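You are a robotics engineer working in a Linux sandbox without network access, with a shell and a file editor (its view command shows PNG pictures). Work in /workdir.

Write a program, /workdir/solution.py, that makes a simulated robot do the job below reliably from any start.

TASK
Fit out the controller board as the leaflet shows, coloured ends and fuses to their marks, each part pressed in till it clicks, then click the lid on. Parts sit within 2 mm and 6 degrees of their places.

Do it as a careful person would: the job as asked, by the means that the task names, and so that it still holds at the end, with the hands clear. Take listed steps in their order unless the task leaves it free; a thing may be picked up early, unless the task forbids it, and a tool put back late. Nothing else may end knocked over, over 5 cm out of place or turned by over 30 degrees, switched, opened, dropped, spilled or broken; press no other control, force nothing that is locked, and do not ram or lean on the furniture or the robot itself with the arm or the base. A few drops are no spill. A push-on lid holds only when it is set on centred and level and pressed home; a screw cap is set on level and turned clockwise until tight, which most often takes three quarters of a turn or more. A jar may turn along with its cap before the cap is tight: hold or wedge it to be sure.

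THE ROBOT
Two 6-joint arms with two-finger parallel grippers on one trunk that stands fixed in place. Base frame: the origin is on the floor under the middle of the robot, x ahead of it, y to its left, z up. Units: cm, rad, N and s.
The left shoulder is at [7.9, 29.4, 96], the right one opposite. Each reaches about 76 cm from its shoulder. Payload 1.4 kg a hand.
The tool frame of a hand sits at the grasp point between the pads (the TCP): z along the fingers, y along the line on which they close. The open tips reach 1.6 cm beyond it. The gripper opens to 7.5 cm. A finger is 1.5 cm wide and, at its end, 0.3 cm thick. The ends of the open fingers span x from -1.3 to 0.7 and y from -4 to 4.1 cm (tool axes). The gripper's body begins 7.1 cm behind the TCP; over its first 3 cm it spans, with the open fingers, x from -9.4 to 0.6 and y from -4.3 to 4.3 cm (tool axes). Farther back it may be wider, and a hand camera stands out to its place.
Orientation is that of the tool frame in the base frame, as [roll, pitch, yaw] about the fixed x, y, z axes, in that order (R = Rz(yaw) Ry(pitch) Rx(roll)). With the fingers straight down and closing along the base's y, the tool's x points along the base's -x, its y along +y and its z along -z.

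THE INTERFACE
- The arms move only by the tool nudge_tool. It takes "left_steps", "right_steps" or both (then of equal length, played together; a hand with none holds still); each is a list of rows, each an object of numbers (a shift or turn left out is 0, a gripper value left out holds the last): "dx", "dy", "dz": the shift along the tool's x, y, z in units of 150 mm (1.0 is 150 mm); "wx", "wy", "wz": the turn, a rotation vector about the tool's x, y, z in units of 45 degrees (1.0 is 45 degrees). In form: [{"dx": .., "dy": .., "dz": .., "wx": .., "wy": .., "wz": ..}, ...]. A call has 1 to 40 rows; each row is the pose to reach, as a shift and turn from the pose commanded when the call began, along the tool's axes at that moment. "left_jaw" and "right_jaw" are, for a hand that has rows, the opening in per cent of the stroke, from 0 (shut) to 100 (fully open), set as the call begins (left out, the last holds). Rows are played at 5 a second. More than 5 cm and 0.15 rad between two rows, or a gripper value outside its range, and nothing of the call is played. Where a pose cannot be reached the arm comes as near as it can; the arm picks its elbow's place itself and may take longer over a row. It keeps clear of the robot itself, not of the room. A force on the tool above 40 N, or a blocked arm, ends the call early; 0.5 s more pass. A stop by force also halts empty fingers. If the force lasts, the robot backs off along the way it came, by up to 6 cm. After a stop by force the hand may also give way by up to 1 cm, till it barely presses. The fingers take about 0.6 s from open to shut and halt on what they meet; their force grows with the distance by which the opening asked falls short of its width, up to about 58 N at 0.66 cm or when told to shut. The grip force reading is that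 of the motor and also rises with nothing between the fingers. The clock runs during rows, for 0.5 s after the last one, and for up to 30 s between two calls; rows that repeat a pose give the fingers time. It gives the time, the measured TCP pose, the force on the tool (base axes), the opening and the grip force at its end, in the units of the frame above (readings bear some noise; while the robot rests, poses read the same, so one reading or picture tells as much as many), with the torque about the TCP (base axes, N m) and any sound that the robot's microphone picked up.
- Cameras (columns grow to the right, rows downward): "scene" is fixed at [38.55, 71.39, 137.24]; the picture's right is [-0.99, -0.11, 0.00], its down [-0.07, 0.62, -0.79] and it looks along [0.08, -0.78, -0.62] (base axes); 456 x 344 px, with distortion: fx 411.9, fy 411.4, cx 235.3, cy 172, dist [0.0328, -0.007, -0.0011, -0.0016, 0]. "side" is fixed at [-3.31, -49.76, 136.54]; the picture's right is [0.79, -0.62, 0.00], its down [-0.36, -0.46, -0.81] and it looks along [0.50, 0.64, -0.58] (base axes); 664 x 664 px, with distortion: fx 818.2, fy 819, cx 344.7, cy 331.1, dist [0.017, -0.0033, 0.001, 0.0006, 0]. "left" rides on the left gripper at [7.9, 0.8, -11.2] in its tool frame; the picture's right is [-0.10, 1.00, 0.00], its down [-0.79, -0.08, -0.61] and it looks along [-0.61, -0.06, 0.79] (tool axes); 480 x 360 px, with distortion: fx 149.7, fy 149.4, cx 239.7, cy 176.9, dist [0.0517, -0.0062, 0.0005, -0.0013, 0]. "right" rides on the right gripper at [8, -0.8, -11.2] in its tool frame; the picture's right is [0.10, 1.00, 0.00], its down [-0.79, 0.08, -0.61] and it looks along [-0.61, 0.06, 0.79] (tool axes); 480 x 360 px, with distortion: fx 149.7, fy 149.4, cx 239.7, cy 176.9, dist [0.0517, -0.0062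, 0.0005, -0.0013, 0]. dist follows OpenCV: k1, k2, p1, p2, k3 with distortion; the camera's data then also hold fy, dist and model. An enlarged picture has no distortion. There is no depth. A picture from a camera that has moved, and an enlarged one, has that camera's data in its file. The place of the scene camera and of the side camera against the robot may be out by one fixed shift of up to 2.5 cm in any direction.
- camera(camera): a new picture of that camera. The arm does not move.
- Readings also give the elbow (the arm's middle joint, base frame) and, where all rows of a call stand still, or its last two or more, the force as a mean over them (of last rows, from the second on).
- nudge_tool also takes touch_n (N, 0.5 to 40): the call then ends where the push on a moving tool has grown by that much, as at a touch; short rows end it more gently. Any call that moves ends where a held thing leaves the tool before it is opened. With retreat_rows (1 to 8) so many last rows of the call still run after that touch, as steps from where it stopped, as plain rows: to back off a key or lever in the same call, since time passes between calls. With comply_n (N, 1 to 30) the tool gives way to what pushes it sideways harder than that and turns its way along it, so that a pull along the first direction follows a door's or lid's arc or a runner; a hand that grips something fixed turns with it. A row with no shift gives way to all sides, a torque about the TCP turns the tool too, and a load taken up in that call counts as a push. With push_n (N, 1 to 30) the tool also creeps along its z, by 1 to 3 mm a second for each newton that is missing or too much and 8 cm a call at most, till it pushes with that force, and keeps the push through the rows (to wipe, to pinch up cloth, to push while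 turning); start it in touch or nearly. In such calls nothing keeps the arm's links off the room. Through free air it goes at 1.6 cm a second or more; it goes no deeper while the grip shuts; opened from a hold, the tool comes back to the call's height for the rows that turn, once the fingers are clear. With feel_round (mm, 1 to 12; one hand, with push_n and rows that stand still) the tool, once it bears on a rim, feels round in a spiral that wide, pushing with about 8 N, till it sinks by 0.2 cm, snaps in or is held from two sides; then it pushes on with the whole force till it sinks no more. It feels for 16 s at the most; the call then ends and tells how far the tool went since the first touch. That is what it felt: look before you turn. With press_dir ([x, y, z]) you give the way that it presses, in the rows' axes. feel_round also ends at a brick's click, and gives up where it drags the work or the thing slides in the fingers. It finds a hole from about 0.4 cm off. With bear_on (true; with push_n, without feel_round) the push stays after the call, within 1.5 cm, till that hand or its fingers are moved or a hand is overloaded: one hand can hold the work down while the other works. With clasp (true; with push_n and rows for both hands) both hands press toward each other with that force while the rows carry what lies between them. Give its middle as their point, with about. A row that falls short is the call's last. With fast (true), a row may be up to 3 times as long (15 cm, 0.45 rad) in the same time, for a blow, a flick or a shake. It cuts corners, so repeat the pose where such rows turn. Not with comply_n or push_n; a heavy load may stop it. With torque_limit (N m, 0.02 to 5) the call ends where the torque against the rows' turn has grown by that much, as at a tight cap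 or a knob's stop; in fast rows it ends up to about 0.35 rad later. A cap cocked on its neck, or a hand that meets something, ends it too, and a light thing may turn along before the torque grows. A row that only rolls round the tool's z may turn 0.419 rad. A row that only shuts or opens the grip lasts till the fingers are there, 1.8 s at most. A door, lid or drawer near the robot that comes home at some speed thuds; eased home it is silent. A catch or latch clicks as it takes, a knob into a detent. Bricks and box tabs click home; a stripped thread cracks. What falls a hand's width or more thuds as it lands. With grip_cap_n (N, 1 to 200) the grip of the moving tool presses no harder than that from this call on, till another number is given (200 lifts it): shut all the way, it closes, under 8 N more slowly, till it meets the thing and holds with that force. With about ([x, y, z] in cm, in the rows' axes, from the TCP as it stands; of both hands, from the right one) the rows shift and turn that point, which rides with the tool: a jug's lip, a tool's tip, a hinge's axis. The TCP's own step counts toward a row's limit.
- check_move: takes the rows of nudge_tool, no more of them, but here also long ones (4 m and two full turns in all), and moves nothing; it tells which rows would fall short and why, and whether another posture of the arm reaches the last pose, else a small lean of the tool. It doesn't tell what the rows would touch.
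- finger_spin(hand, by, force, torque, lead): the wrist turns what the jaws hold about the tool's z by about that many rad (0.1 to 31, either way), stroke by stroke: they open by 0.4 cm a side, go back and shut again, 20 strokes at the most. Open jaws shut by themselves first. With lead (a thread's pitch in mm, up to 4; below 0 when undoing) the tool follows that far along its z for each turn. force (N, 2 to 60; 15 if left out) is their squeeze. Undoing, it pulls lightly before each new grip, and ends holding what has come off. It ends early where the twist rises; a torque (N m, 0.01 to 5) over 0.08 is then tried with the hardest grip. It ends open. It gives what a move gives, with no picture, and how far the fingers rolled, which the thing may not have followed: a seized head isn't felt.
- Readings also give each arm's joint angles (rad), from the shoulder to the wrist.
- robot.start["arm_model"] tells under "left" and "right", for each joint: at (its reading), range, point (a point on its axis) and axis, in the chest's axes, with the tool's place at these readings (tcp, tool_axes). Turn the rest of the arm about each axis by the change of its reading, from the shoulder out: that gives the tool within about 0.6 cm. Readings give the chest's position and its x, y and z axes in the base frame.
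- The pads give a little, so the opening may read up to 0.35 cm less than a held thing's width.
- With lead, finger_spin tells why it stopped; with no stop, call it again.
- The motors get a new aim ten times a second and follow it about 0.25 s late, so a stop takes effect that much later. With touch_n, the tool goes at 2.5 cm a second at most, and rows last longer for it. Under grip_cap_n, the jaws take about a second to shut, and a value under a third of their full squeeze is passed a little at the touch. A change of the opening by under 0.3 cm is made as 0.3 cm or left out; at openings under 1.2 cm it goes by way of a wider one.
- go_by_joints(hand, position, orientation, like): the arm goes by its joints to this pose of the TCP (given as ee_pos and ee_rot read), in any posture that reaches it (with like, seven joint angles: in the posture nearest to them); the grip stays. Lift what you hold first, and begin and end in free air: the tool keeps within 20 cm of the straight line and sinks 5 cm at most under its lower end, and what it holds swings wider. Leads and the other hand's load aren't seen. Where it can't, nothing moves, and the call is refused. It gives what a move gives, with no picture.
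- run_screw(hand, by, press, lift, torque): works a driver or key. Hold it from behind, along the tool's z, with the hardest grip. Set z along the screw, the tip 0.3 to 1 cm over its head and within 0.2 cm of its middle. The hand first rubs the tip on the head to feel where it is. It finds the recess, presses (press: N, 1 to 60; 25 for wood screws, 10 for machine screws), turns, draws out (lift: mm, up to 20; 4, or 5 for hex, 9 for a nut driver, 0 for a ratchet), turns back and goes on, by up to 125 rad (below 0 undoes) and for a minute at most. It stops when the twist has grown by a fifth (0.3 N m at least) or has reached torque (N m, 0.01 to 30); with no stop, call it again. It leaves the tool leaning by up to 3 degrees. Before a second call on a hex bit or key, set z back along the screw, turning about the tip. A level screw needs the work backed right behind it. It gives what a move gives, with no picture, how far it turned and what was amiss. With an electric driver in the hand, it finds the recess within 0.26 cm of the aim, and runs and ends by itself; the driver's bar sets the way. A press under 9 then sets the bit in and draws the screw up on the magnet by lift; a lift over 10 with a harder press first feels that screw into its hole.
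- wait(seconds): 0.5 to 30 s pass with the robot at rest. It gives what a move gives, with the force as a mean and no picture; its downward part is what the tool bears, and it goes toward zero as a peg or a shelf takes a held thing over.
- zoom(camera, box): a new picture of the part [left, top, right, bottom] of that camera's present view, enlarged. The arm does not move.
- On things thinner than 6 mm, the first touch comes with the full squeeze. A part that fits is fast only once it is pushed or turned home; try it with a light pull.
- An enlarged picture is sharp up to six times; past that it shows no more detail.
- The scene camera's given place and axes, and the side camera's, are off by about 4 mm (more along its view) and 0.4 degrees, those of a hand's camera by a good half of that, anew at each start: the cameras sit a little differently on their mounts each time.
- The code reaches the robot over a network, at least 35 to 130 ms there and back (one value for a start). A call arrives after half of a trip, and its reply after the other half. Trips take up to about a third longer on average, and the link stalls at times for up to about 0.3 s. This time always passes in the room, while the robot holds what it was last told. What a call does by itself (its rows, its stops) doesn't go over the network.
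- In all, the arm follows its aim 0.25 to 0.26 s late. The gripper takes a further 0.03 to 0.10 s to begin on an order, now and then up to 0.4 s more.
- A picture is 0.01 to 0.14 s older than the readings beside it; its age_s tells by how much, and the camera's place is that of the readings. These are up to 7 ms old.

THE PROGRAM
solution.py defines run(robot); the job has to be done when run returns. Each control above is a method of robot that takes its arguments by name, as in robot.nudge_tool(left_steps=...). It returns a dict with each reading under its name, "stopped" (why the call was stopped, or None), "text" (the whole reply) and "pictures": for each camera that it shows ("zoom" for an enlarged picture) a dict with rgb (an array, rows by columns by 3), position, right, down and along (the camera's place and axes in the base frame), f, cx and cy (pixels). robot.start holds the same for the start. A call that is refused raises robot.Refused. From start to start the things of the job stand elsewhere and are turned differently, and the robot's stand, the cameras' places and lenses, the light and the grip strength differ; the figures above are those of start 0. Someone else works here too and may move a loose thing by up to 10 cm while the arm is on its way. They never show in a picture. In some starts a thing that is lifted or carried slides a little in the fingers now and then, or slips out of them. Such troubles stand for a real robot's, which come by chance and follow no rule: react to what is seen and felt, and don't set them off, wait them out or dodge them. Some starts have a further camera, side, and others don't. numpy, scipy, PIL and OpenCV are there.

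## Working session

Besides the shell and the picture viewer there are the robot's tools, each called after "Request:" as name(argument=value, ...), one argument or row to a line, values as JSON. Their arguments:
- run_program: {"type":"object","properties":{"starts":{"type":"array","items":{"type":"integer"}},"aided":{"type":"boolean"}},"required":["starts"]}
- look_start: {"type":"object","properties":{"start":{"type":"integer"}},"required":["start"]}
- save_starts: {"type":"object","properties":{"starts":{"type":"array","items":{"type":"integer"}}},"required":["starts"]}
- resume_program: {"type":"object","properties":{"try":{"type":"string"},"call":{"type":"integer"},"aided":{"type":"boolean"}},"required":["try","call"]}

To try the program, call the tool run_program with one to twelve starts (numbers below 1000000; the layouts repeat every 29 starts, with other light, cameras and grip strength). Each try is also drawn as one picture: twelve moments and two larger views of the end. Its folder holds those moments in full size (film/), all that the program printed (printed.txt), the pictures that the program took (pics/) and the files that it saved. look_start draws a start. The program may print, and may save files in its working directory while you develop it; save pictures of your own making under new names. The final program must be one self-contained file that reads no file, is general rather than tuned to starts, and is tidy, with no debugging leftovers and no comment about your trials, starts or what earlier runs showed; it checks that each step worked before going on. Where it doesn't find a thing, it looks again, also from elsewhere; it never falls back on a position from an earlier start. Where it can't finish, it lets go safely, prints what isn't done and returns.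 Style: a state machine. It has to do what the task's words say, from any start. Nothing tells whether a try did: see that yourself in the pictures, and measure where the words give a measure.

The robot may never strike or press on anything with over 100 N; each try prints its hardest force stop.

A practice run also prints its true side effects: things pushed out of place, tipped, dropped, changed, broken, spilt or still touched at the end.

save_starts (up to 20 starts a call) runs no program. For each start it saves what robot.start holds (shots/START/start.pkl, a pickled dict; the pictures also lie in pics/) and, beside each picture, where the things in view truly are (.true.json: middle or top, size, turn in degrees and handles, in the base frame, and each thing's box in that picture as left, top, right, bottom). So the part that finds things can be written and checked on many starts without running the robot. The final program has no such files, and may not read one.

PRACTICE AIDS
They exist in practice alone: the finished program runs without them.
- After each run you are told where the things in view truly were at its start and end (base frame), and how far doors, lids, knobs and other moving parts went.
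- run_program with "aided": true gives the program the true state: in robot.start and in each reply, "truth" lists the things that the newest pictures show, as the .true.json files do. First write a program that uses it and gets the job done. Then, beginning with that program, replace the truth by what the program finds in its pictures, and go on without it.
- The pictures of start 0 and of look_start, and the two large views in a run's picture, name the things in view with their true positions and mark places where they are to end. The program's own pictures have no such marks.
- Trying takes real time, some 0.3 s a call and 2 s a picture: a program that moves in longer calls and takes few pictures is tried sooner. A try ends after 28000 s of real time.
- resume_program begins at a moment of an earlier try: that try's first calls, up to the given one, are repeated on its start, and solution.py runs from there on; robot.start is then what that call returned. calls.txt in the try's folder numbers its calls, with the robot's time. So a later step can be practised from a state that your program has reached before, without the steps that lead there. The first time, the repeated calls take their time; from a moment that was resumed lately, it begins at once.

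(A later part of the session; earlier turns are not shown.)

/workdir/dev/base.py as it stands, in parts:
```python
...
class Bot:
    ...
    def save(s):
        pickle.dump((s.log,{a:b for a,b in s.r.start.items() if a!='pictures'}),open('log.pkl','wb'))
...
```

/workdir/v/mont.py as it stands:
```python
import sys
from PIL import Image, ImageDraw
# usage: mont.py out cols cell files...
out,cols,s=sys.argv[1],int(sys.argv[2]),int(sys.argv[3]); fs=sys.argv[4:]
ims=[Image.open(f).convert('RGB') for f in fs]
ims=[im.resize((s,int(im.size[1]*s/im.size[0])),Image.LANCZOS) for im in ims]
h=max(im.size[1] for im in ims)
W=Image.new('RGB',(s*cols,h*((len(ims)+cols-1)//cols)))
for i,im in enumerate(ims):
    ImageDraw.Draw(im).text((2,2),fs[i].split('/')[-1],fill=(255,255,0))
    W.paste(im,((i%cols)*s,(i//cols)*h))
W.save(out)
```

```bash
cd /workdir; ls runs/004_start12; cut -c1-200 runs/004_start12/printed.txt | head -48; P=runs/004_start12/pics; ls $P | grep png | tr '\n' ' '; python3 v/mont.py v/a.png 3 660 $P/00[5-9]_*.png $P/01[0-3]_*.png;python3 v/mont.py v/b.png 3 660 $P/01[4-9]_*.png $P/02[0-2]_*.png; python3 v/mont.py v/c.png 3 660 $P/02[3-9]_*.png $P/03*.png;  python3 v/mont.py v/d.png 2 900 $P/00[1-4]_*.png
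```

```text
calls.txt
film
film.png
log.pkl
pics
printed.txt
solution.py
[39.9 15.5 89. ] t 8.7 [39.55, 15.12, 89.02] [-179.39    0.8   177.79] F [-5.3, 2.2, -1.1]  w 7.49 0.1 q [0.375, 0.55, 0.0, 1.478, 1.098, 1.566, 0.337] {}
[43.9 15.5 83. ] t 9.9 [43.53, 15.7, 83.18] [ 179.74   -0.97 -179.11] F [-6.5, 1.9, 0.8]  w 7.49 0.1 q [0.326, 0.784, 0.0, 1.332, 1.044, 1.569, 0.342] {}
[41.9 11.5 80. ] t 11.1 [42.02, 11.55, 80.1] [179.68   0.   179.34] F [-0.5, 0.9, 1.6]  w 7.49 0.0 q [0.431, 0.82, 0.0, 1.395, 0.929, 1.576, 0.419] {}
[41.9 19.5 80. ] t 12.6 [41.77, 19.39, 79.55] [ 179.51    0.   -178.65] F [6.2, -0.5, -2.9]  w 7.49 0.2 q [0.258, 0.724, 0.0, 1.59, 0.829, 1.578, 0.283] {}
[41.9 15.5 83. ] t 14.8 [42.13, 15.76, 82.93] [-179.34    0.29 -122.5 ] F [3.3, -0.9, -2.1]  w 7.49 0.1 q [0.267, 0.597, 0.0, 1.658, 0.873, 1.573, 1.271] {}
[41.9 15.5 83. ] t 19.2 [41.56, 15.47, 83.06] [-1.7916e+02 -1.1000e-01  1.0371e+02] F [6.1, -3.4, -1.5]  w 7.49 0.2 q [0.471, 0.66, 0.0, 1.55, 0.942, 1.562, -0.862] {}
[41.9 15.5 81. ] t 22.1 [41.68, 15.52, 80.87] [179.68  29.11 176.13] F [4.2, -1.6, -2.0]  w 7.49 0.1 q [0.426, 0.386, 0.0, 2.131, 0.148, 1.745, 0.316] {}
[38.9 15.5 85. ] t 24.2 [39.73, 15.28, 85.14] [-179.39  -16.9  -178.13] F [-7.4, 2.4, 0.4]  w 7.49 0.1 q [0.321, 0.89, 0.0, 1.152, 1.374, 1.459, 0.342] {}
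[0.1 0.  0. ] t 26.4 [41.18, 15.44, 80.98] [-179.79   -2.23  179.79] F [1.5, -0.4, -2.6]  w 7.49 0.1 q [0.347, 0.752, 0.0, 1.485, 0.939, 1.555, 0.344] {}
[0.1 0.  0. ] t 27.1 [41.27, 15.48, 80.99] [-179.79   -2.12  179.91] F [-2.6, 0.6, -1.8]  w 7.49 0.0 q [0.346, 0.754, 0.0, 1.482, 0.939, 1.555, 0.344] {}
[0.1 0.  0. ] t 27.9 [41.49, 15.4, 81.11] [-179.68   -1.72  179.91] F [-4.4, 1.2, -0.2]  w 7.49 0.0 q [0.346, 0.754, 0.0, 1.475, 0.939, 1.555, 0.344] {}
[0.1 0.  0. ] t 28.7 [41.78, 15.33, 81.2] [-179.62   -1.38  179.91] F [-5.7, 2.2, 1.0]  w 7.49 0.1 q [0.344, 0.757, 0.0, 1.464, 0.939, 1.555, 0.344] {}
[0.1 0.  0. ] t 29.5 [41.78, 15.33, 81.2] [-179.62   -1.38  179.91] F [-5.9, 2.5, 1.5]  w 7.49 0.1 q [0.344, 0.757, 0.0, 1.464, 0.939, 1.555, 0.344] {}
[0.1 0.  0. ] t 30.2 [41.99, 15.29, 81.19] [-179.51   -1.2   179.97] F [-6.0, 1.6, 0.1]  w 7.49 0.2 q [0.344, 0.763, 0.0, 1.456, 0.941, 1.555, 0.344] {}
[-0.1  0.   0. ] t 31.0 [41.97, 15.25, 81.2] [-179.51   -1.2   179.91] F [-1.1, 0.0, 0.5]  w 7.49 0.0 q [0.344, 0.761, 0.0, 1.456, 0.941, 1.555, 0.344] {}
[-0.1  0.   0. ] t 31.8 [41.85, 15.3, 81.12] [-179.62   -1.38  179.91] F [2.3, -0.6, 1.0]  w 7.49 0.1 q [0.344, 0.761, 0.0, 1.461, 0.941, 1.555, 0.344] {}
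[-0.1  0.   0. ] t 32.5 [41.73, 15.31, 81.07] [-179.62   -1.49  179.91] F [1.9, -1.3, -0.2]  w 7.49 0.0 q [0.346, 0.761, 0.0, 1.464, 0.939, 1.555, 0.344] {}
[-0.1  0.   0. ] t 33.3 [41.45, 15.38, 80.93] [-179.79   -1.89  179.79] F [4.7, -2.5, -1.1]  w 7.49 0.0 q [0.346, 0.759, 0.0, 1.473, 0.939, 1.555, 0.344] {}
[-0.1  0.   0. ] t 34.1 [41.33, 15.38, 80.9] [-179.79   -2.12  179.79] F [6.9, -3.0, -2.7]  w 7.49 0.0 q [0.347, 0.759, 0.0, 1.478, 0.939, 1.555, 0.344] {}
[-0.1  0.   0. ] t 34.9 [41.17, 15.42, 80.89] [-179.91   -2.23  179.79] F [5.8, -1.5, -1.4]  w 7.49 0.1 q [0.347, 0.754, 0.0, 1.485, 0.937, 1.555, 0.344] {}
[0.  0.1 0. ] t 35.6 [41.15, 15.51, 80.95] [-179.79   -2.12  179.79] F [7.4, -2.8, -1.7]  w 7.49 0.1 q [0.346, 0.75, 0.0, 1.491, 0.935, 1.555, 0.344] {}
[0.  0.1 0. ] t 36.4 [41.14, 15.61, 80.92] [-179.91   -2.12  179.97] F [6.5, -2.9, -1.1]  w 7.49 0.0 q [0.344, 0.75, 0.0, 1.492, 0.934, 1.555, 0.342] {}
[0.  0.1 0. ] t 37.2 [41.15, 15.61, 80.92] [-179.79   -2.12  179.97] F [6.3, -2.9, -1.6]  w 7.49 0.0 q [0.344, 0.749, 0.0, 1.494, 0.932, 1.555, 0.342] {}
[0.  0.1 0. ] t 38.0 [41.22, 15.72, 80.95] [-179.79   -2.12 -179.91] F [5.8, -2.6, -1.9]  w 7.49 0.1 q [0.34, 0.747, 0.0, 1.494, 0.932, 1.557, 0.34] {}
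[0.  0.1 0. ] t 38.7 [41.25, 15.82, 80.96] [-179.79   -2.01 -179.91] F [4.3, -2.4, -1.4]  w 7.49 0.1 q [0.337, 0.747, 0.0, 1.494, 0.932, 1.557, 0.339] {}
[0.  0.1 0. ] t 39.5 [41.19, 15.93, 80.88] [-179.85   -2.12 -179.91] F [6.7, -2.5, -1.1]  w 7.49 0.0 q [0.335, 0.747, 0.0, 1.499, 0.93, 1.557, 0.337] {}
[ 0.  -0.1  0. ] t 40.3 [41.19, 15.92, 80.89] [-179.85   -2.12  179.97] F [2.4, -2.0, -2.7]  w 7.49 0.1 q [0.335, 0.747, 0.0, 1.497, 0.93, 1.557, 0.337] {}
[ 0.  -0.1  0. ] t 41.0 [41.18, 15.81, 80.94] [-179.79   -2.01  179.91] F [0.0, 1.5, -2.0]  w 7.49 0.0 q [0.339, 0.747, 0.0, 1.497, 0.93, 1.557, 0.337] {}
[ 0.  -0.1  0. ] t 41.8 [41.18, 15.71, 80.94] [-179.79   -2.01  179.79] F [-0.6, 1.2, -1.0]  w 7.49 0.1 q [0.34, 0.747, 0.0, 1.496, 0.93, 1.557, 0.337] {}
[ 0.  -0.1  0. ] t 42.6 [41.22, 15.65, 80.96] [-179.79   -1.89  179.68] F [-2.2, 1.8, -0.5]  w 7.49 0.1 q [0.342, 0.747, 0.0, 1.494, 0.93, 1.557, 0.337] {}
[ 0.  -0.1  0. ] t 43.3 [41.3, 15.58, 81.03] [-179.68   -1.72  179.62] F [-2.7, 1.5, -1.2]  w 7.49 0.0 q [0.344, 0.747, 0.0, 1.491, 0.93, 1.557, 0.337] {}
[ 0.  -0.1  0. ] t 44.1 [41.28, 15.46, 81.01] [-179.68   -1.72  179.51] F [-1.4, 0.8, -1.0]  w 7.49 0.1 q [0.346, 0.747, 0.0, 1.491, 0.93, 1.555, 0.337] {}
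[0.  0.  0.1] t 44.9 [41.37, 15.44, 81.07] [-179.68   -1.6   179.51] F [-2.0, 1.5, -1.6]  w 7.49 0.1 q [0.346, 0.747, 0.0, 1.487, 0.93, 1.557, 0.337] {}
[0.  0.  0.1] t 45.6 [41.41, 15.39, 81.15] [-179.62   -1.49  179.51] F [-2.5, 0.8, -1.3]  w 7.49 0.1 q [0.347, 0.747, 0.0, 1.485, 0.932, 1.557, 0.337] {}
[0.  0.  0.1] t 46.4 [41.4, 15.38, 81.18] [-179.62   -1.49  179.39] F [4.1, -1.3, -1.9]  w 7.49 0.0 q [0.347, 0.747, 0.0, 1.485, 0.932, 1.557, 0.337] {}
[0.  0.  0.1] t 47.2 [41.36, 15.44, 81.23] [-179.74   -1.72  179.51] F [0.1, -0.3, -2.7]  w 7.49 0.1 q [0.346, 0.747, 0.0, 1.484, 0.937, 1.557, 0.337] {}
[0.  0.  0.1] t 48.0 [41.35, 15.45, 81.27] [-179.74   -1.72  179.51] F [-0.2, -0.3, -3.0]  w 7.49 0.0 q [0.346, 0.745, 0.0, 1.484, 0.939, 1.557, 0.337] {}
[0.  0.  0.1] t 48.7 [41.33, 15.45, 81.38] [-179.68   -1.78  179.51] F [0.5, 0.0, -1.9]  w 7.49 0.0 q [0.346, 0.744, 0.0, 1.482, 0.942, 1.557, 0.337] {}
[ 0.   0.  -0.1] t 49.5 [41.33, 15.46, 81.38] [-179.68   -1.78  179.51] F [2.9, -1.0, -1.5]  w 7.49 0.1 q [0.346, 0.744, 0.0, 1.482, 0.942, 1.557, 0.337] {}
[ 0.   0.  -0.1] t 50.3 [41.33, 15.45, 81.36] [-179.68   -1.72  179.45] F [3.5, -0.1, -1.5]  w 7.49 0.2 q [0.346, 0.745, 0.0, 1.482, 0.942, 1.557, 0.337] {}
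[ 0.   0.  -0.1] t 51.0 [41.26, 15.42, 81.31] [-179.79   -1.83  179.39] F [4.3, -0.8, -1.0]  w 7.49 0.1 q [0.347, 0.745, 0.0, 1.484, 0.941, 1.557, 0.337] {}
[ 0.   0.  -0.1] t 51.8 [41.26, 15.42, 81.29] [-179.79   -1.83  179.39] F [-0.5, 1.0, 0.2]  w 7.49 0.0 q [0.347, 0.745, 0.0, 1.484, 0.941, 1.557, 0.337] {}
[ 0.   0.  -0.1] t 52.6 [41.25, 15.41, 81.27] [-179.79   -1.83  179.39] F [1.4, 0.0, 0.5]  w 7.49 0.0 q [0.347, 0.745, 0.0, 1.484, 0.941, 1.557, 0.337] {}
[ 0.   0.  -0.1] t 53.4 [41.28, 15.45, 81.26] [-179.79   -1.89  179.51] F [-3.1, 1.9, 0.2]  w 7.49 0.0 q [0.347, 0.745, 0.0, 1.484, 0.941, 1.557, 0.337] {}
motor driver t 60.9 [45.85, -4.48, 81.77] [ 178.88    0.92 -178.88] F [-6.5, -3.6, -0.4]  w 7.49 0.0 q [0.522, 1.094, 0.0, 0.806, 1.218, 1.562, 0.503] {}
motor driver t 63.7 [44.87, -5.19, 81.26] [ 178.19   -1.6  -102.62] F [9.3, 5.6, -2.2]  w 7.49 0.2 q [0.628, 1.082, 0.0, 0.859, 1.243, 1.566, -0.721] {}
motor driver t 65.8 [45.41, -5.25, 81.46] [-178.99   28.59 -136.19] F [5.0, 2.4, -2.1]  w 7.49 0.0 q [0.548, 0.618, 0.0, 1.728, 0.304, 1.485, -0.19] {}
terminal block t 68.6 [41.17, -4.78, 81.57] [ 178.99    2.01 -178.88] F [-6.0, -3.6, 0.0]  w 7.49 0.1 q [0.571, 0.859, 0.0, 1.257, 0.99, 1.574, 0.55] {}
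000_left.png 000_right.png 000_scene.png 000_side.png 004_zoom.png 005_zoom.png 006_zoom.png 007_zoom.png 009_zoom.png 011_zoom.png 014_zoom.png 016_zoom.png 018_zoom.png 021_zoom.png 023_zoom.png 025_zoom.png 027_left.png 073_zoom.png 076_zoom.png 078_zoom.png 081_zoom.png 084_zoom.png 086_zoom.png 089_zoom.png 092_zoom.png 094_zoom.png 097_zoom.png 100_zoom.png 102_zoom.png 105_zoom.png 108_zoom.png 110_zoom.png 114_zoom.png 116_zoom.png 118_zoom.png Traceback (most recent call last):
  File "/workdir/v/mont.py", line 5, in <module>
    ims=[Image.open(f).convert('RGB') for f in fs]
         ~~~~~~~~~~^^^
    fp = builtins.open(filename, "rb")
FileNotFoundError: [Errno 2] No such file or directory: 'runs/004_start12/pics/03*.png'
```

View /workdir/v/a.png

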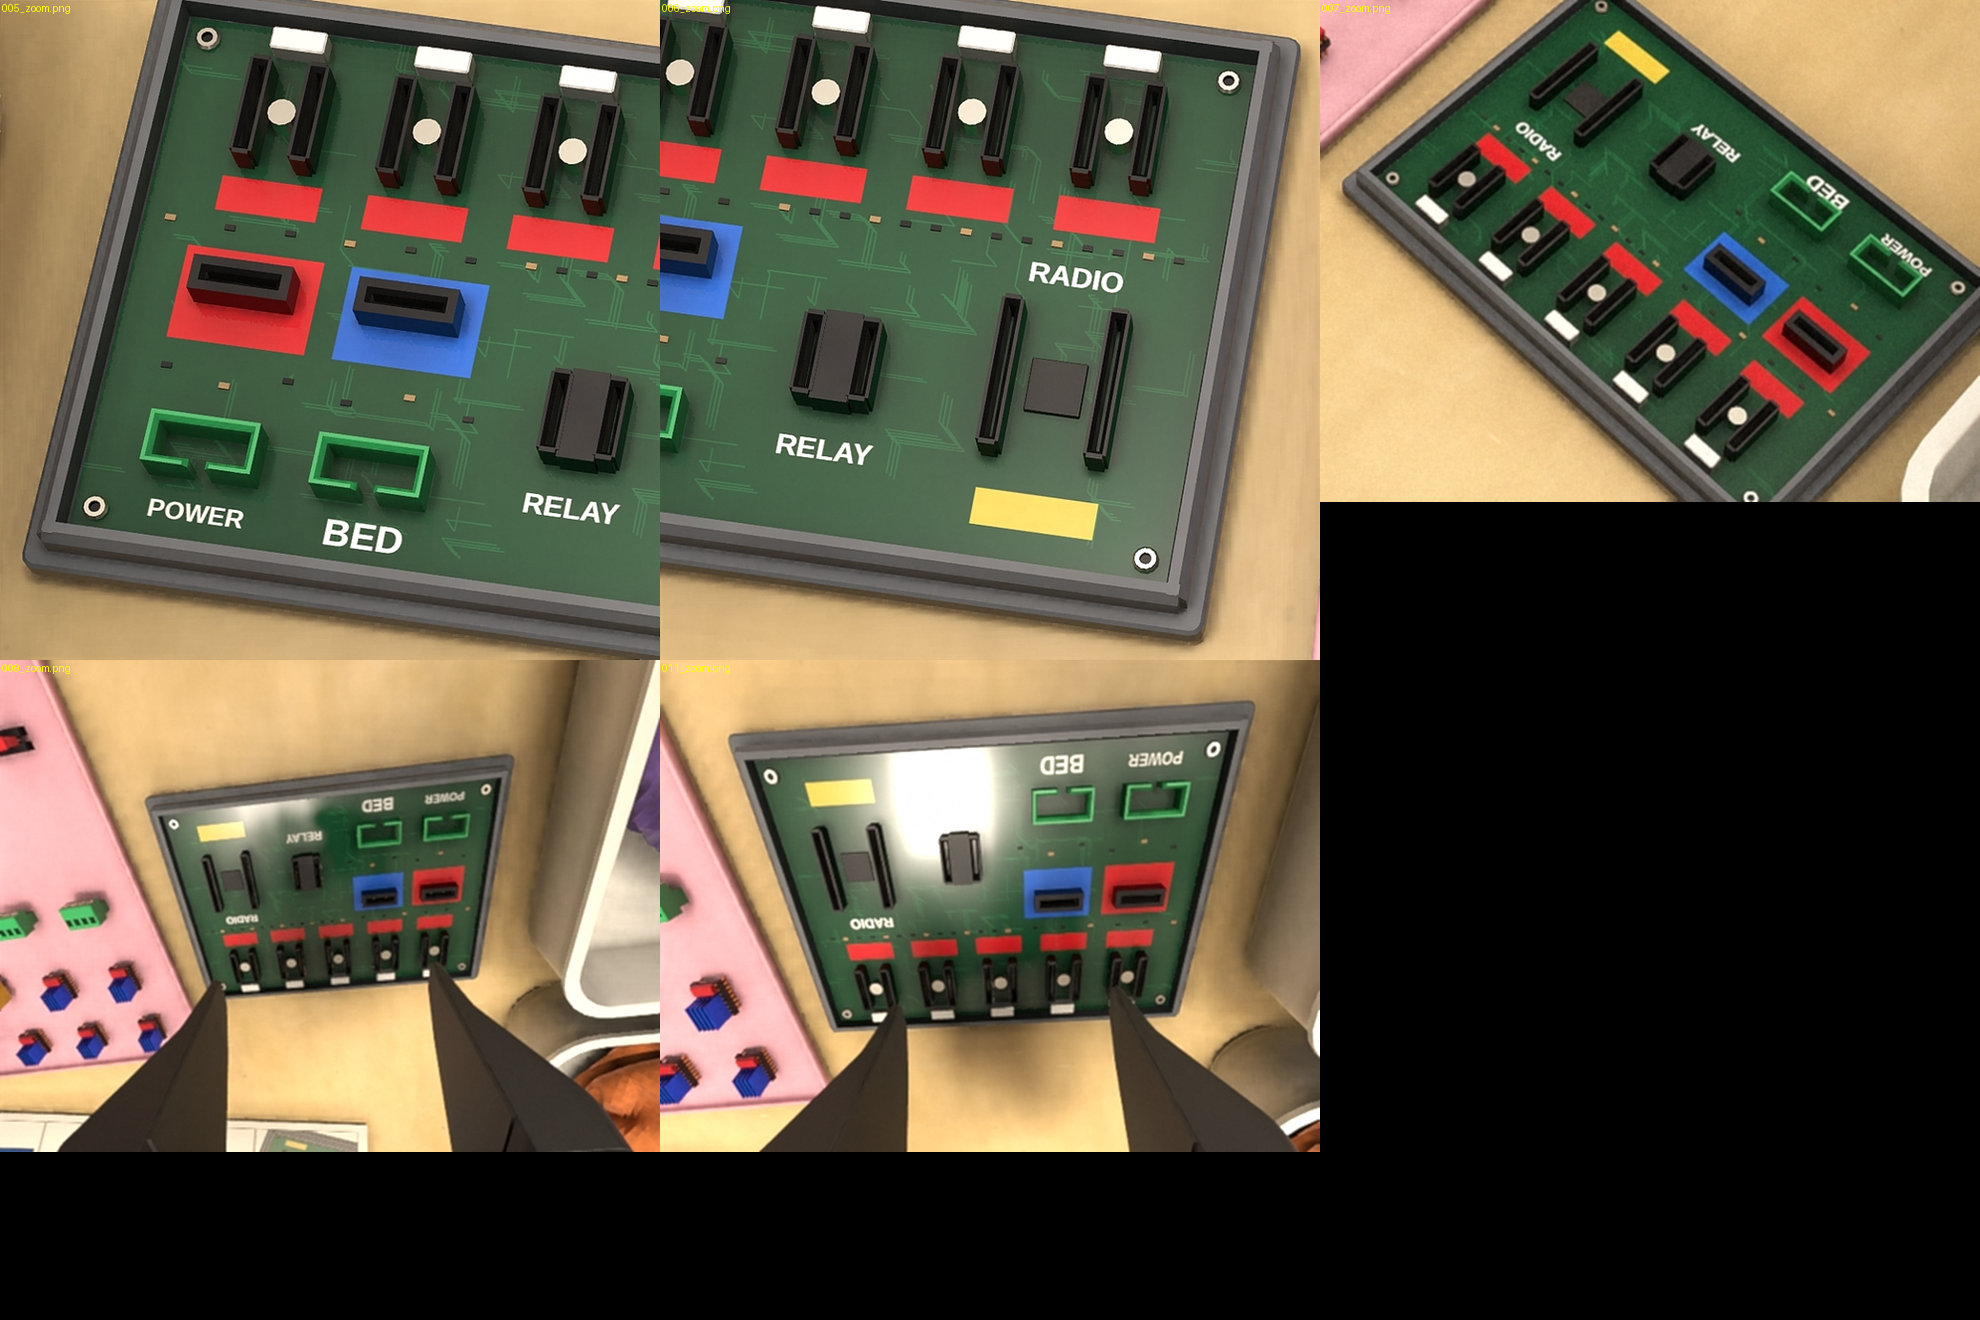

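View /workdir/v/b.png

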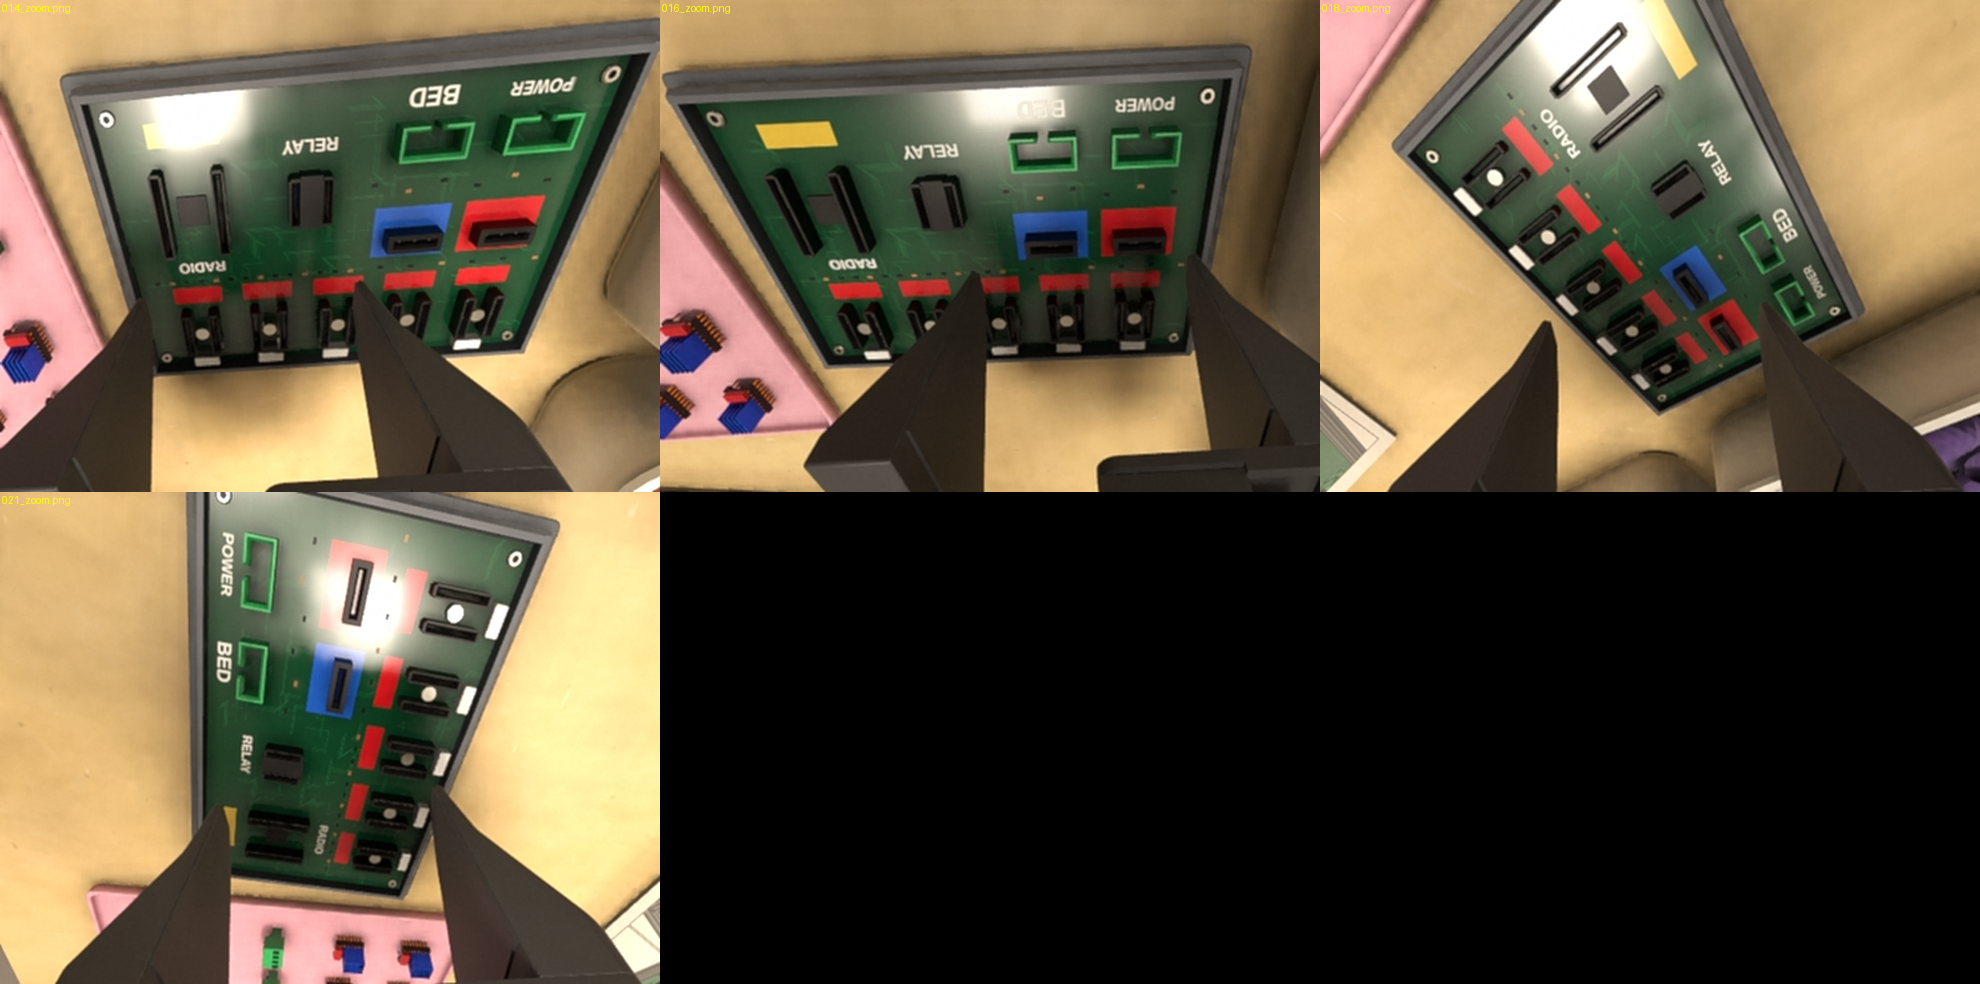

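View /workdir/v/c.png

```text
The path /workdir/v/c.png does not exist. Please provide a valid path.
```

View /workdir/v/d.png

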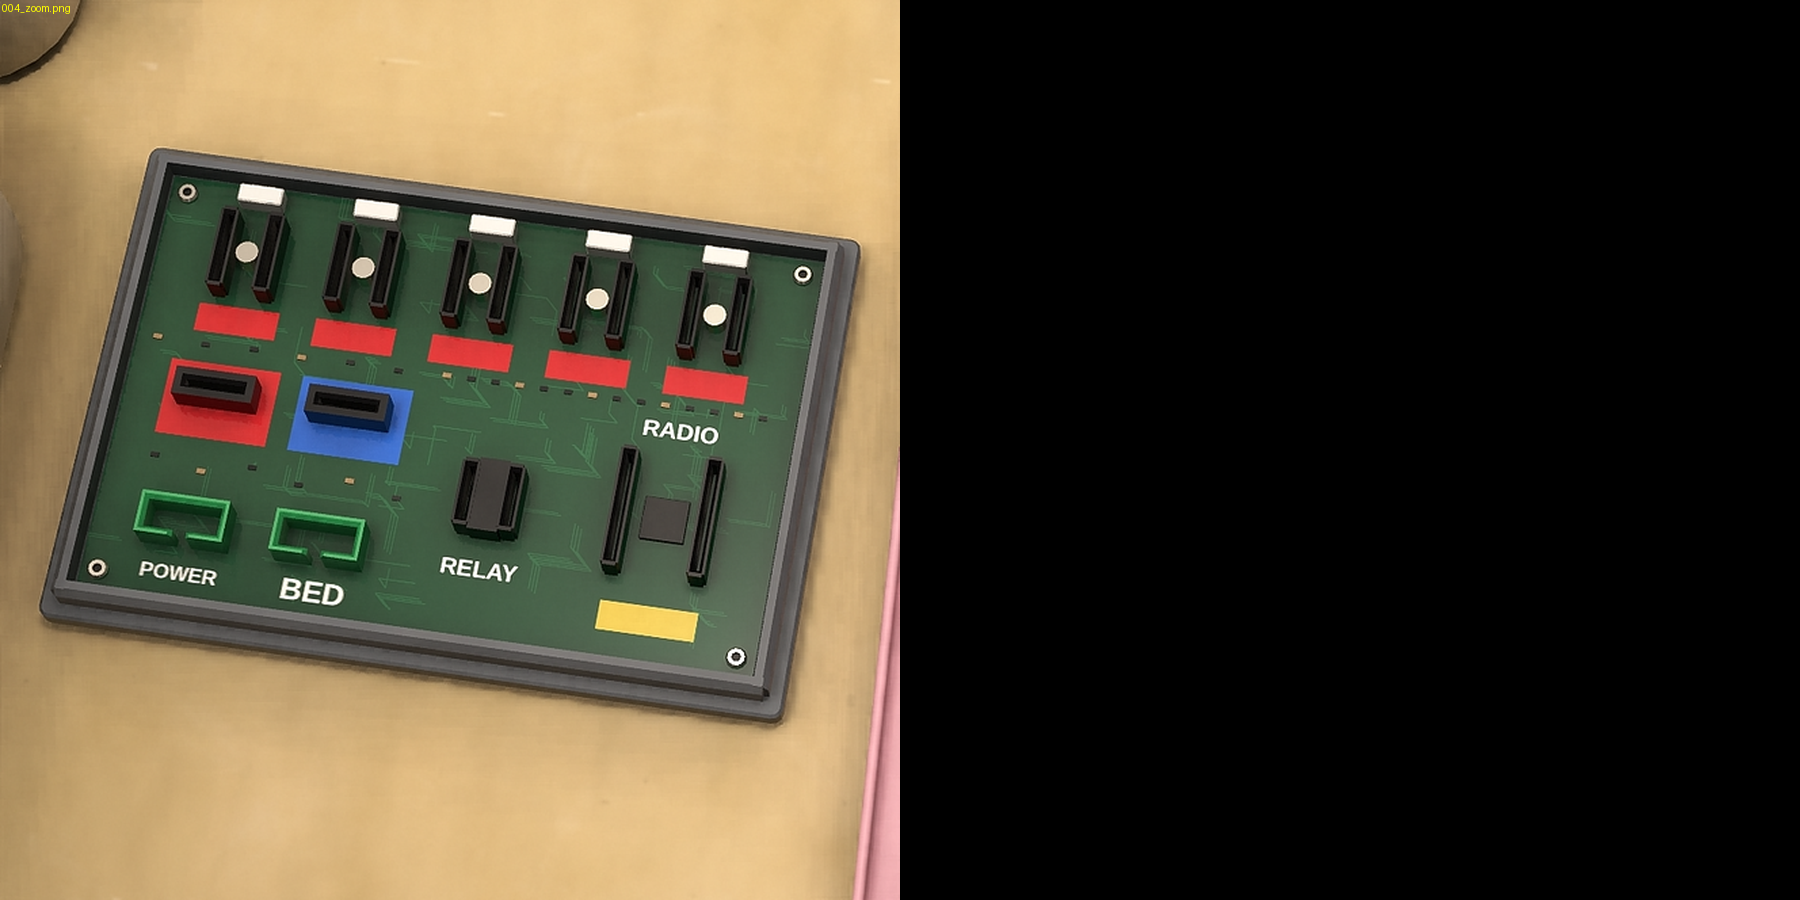

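```bash
cd /workdir; P=runs/004_start12/pics; python3 v/mont.py v/c.png 4 480 $P/0[7-9]*.png $P/1*.png $P/023*.png $P/027*.png
```

```text
(no output)
```

View /workdir/v/c.png

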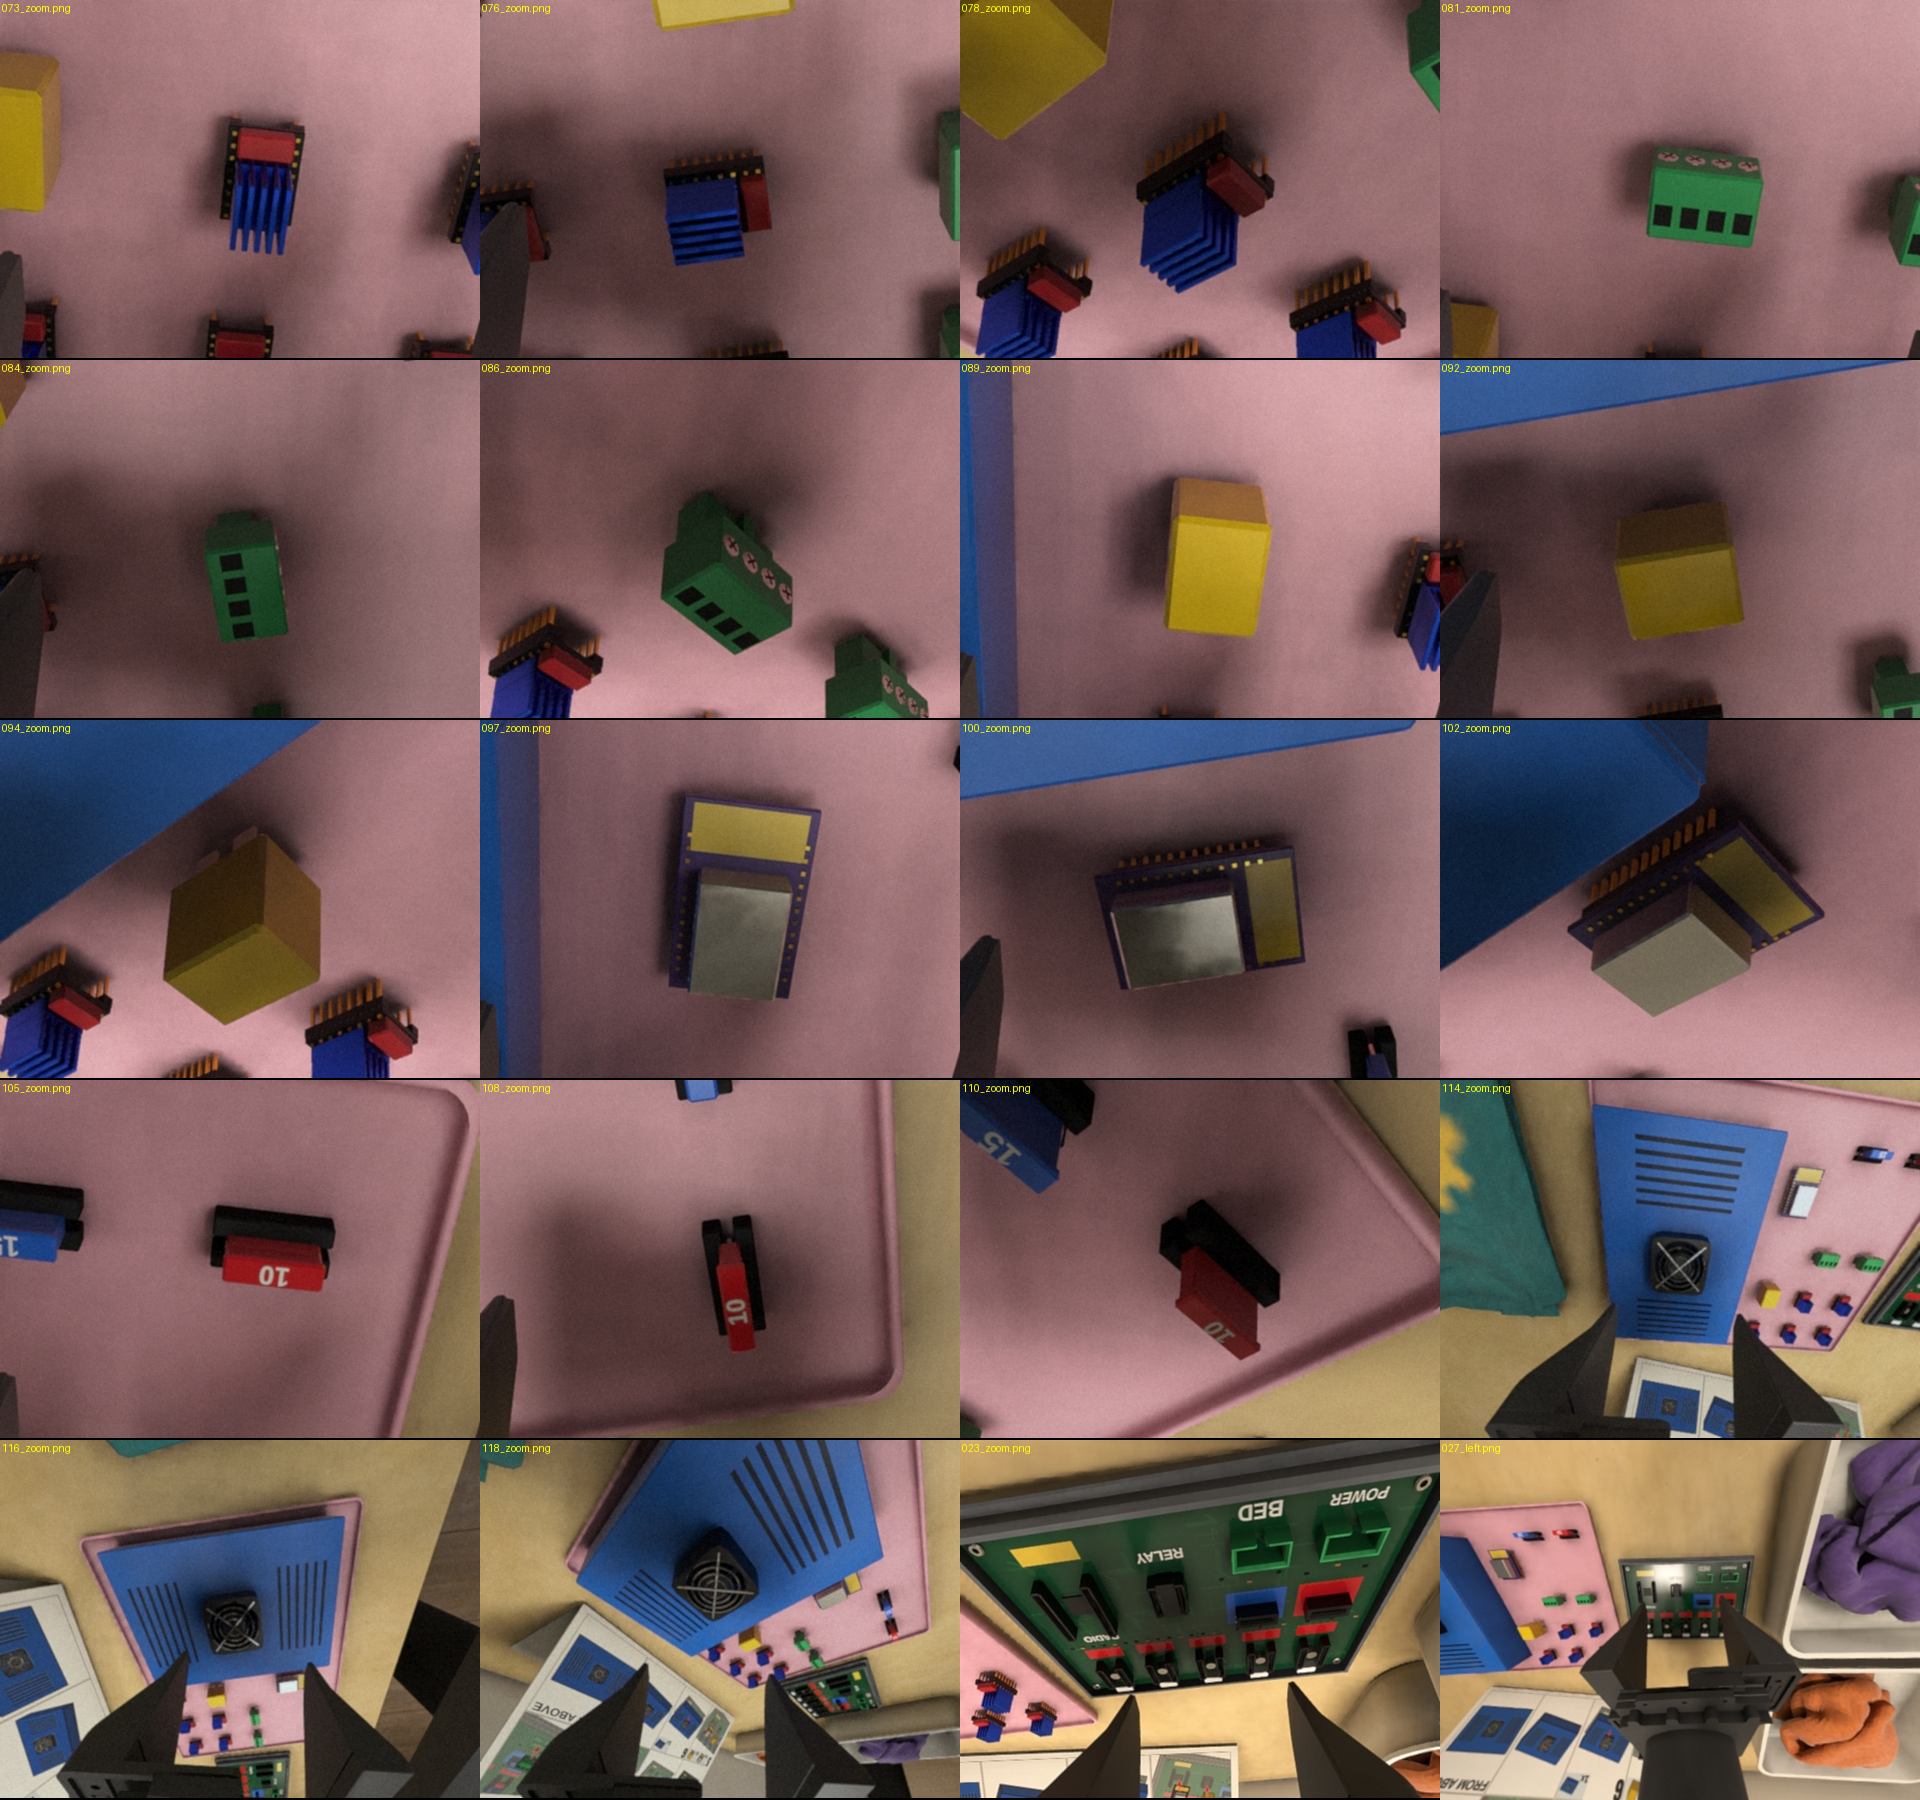

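```bash
cd /workdir; cat > dev/u.py <<'E'
import json,pickle,glob,numpy as np,cv2,os
from PIL import Image
def load(f):
    f=f.rsplit('.',1)[0] if f.endswith(('.png','.json')) else f
    p=json.load(open(f+'.json'))
    for k in('position','right','down','along'): p[k]=np.array(p[k],float)
    p['rgb']=np.array(Image.open(f+'.png').convert('RGB')); p['file']=f
    return p
def proj(p,X):
    d=np.asarray(X)-p['position']; z=d@p['along']
    return np.stack([d@p['right']/z*p['f']+p['cx'],d@p['down']/z*p.get('fy',p['f'])+p['cy']],-1)
def runlog(d):
    log,start=pickle.load(open(d+'/log.pkl','rb'))
    fs=sorted([f for f in glob.glob(d+'/pics/*.png') if not os.path.basename(f).startswith('000_')],key=lambda f:int(os.path.basename(f).split('_')[0]))
    pics=[]
    for e in log:
        if e[0]=='pic':
            p=load(fs[e[2]['n']-1]); p.update(cam=e[1],tag=e[2]['tag'],truth=e[2]['truth'],read=e[3],box=e[2]['box']); pics.append(p)
    return log,start,pics
E
cat > v/t.py <<'E'
import sys; sys.path.insert(0,'dev')
from u import *; from base import *
from scipy.optimize import least_squares
P='runs/004_start12/pics/'
# screws (4), flange corners, marks
s=664/900
A=load(P+'004_zoom'); 
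pts=np.array([[149,147],[862,239],[782,719],[38,612]])*s
K=np.array([[A['f'],0,A['cx']],[0,A['f'],A['cy']],[0,0,1]])
def hit(p,uv,z):
    d=p['along']+(uv[0]-p['cx'])/p['f']*p['right']+(uv[1]-p['cy'])/p['f']*p['down']
    return p['position']+d*(z-p['position'][2])/d[2]
C=np.array([hit(A,u,74.5) for u in pts]); print(C,np.linalg.norm(C-np.roll(C,1,0),axis=1))
S=np.array([hit(A,np.array(u)*s,75) for u in [[187,192],[803,274],[736,657],[97,568]]]); print(S,np.linalg.norm(S-np.roll(S,1,0),axis=1))
c=S.mean(0); ex=(S[1]-S[0]+S[2]-S[3]); ex/=np.linalg.norm(ex); ey=np.cross([0,0,1],ex)
k=80; xs=(np.arange(21*k)/k-10.5); ys=7.5-np.arange(15*k)/k
X=c-[0,0,0.1]+xs[None,:,None]*ex+ys[:,None,None]*ey
uv=proj(A,X).astype(np.float32); im=cv2.remap(A['rgb'],uv[...,0],uv[...,1],cv2.INTER_CUBIC)
for x in range(-10,11):
    for y in range(-7,8): cv2.drawMarker(im,(int((x+10.5)*k),int((7.5-y)*k)),(0,255,255),0,5 if x or y else 20)
Image.fromarray(im).save('v/a.png')
E
python3 v/t.py
```

```text
[[50.16472948 25.4432222  74.5       ]
 [49.65593098  5.22347773 74.5       ]
 [35.55402986  5.61585066 74.5       ]
 [36.22816029 25.7650374  74.5       ]] [13.94028428 20.22614501 14.10735878 20.16046077]
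[[48.68584305 23.97966045 75.        ]
 [48.1852835   6.66863795 75.        ]
 [36.96419686  7.00788579 75.        ]
 [37.47630592 24.29627531 75.        ]] [11.21400766 17.318258   11.22621372 17.2959726 ]
```

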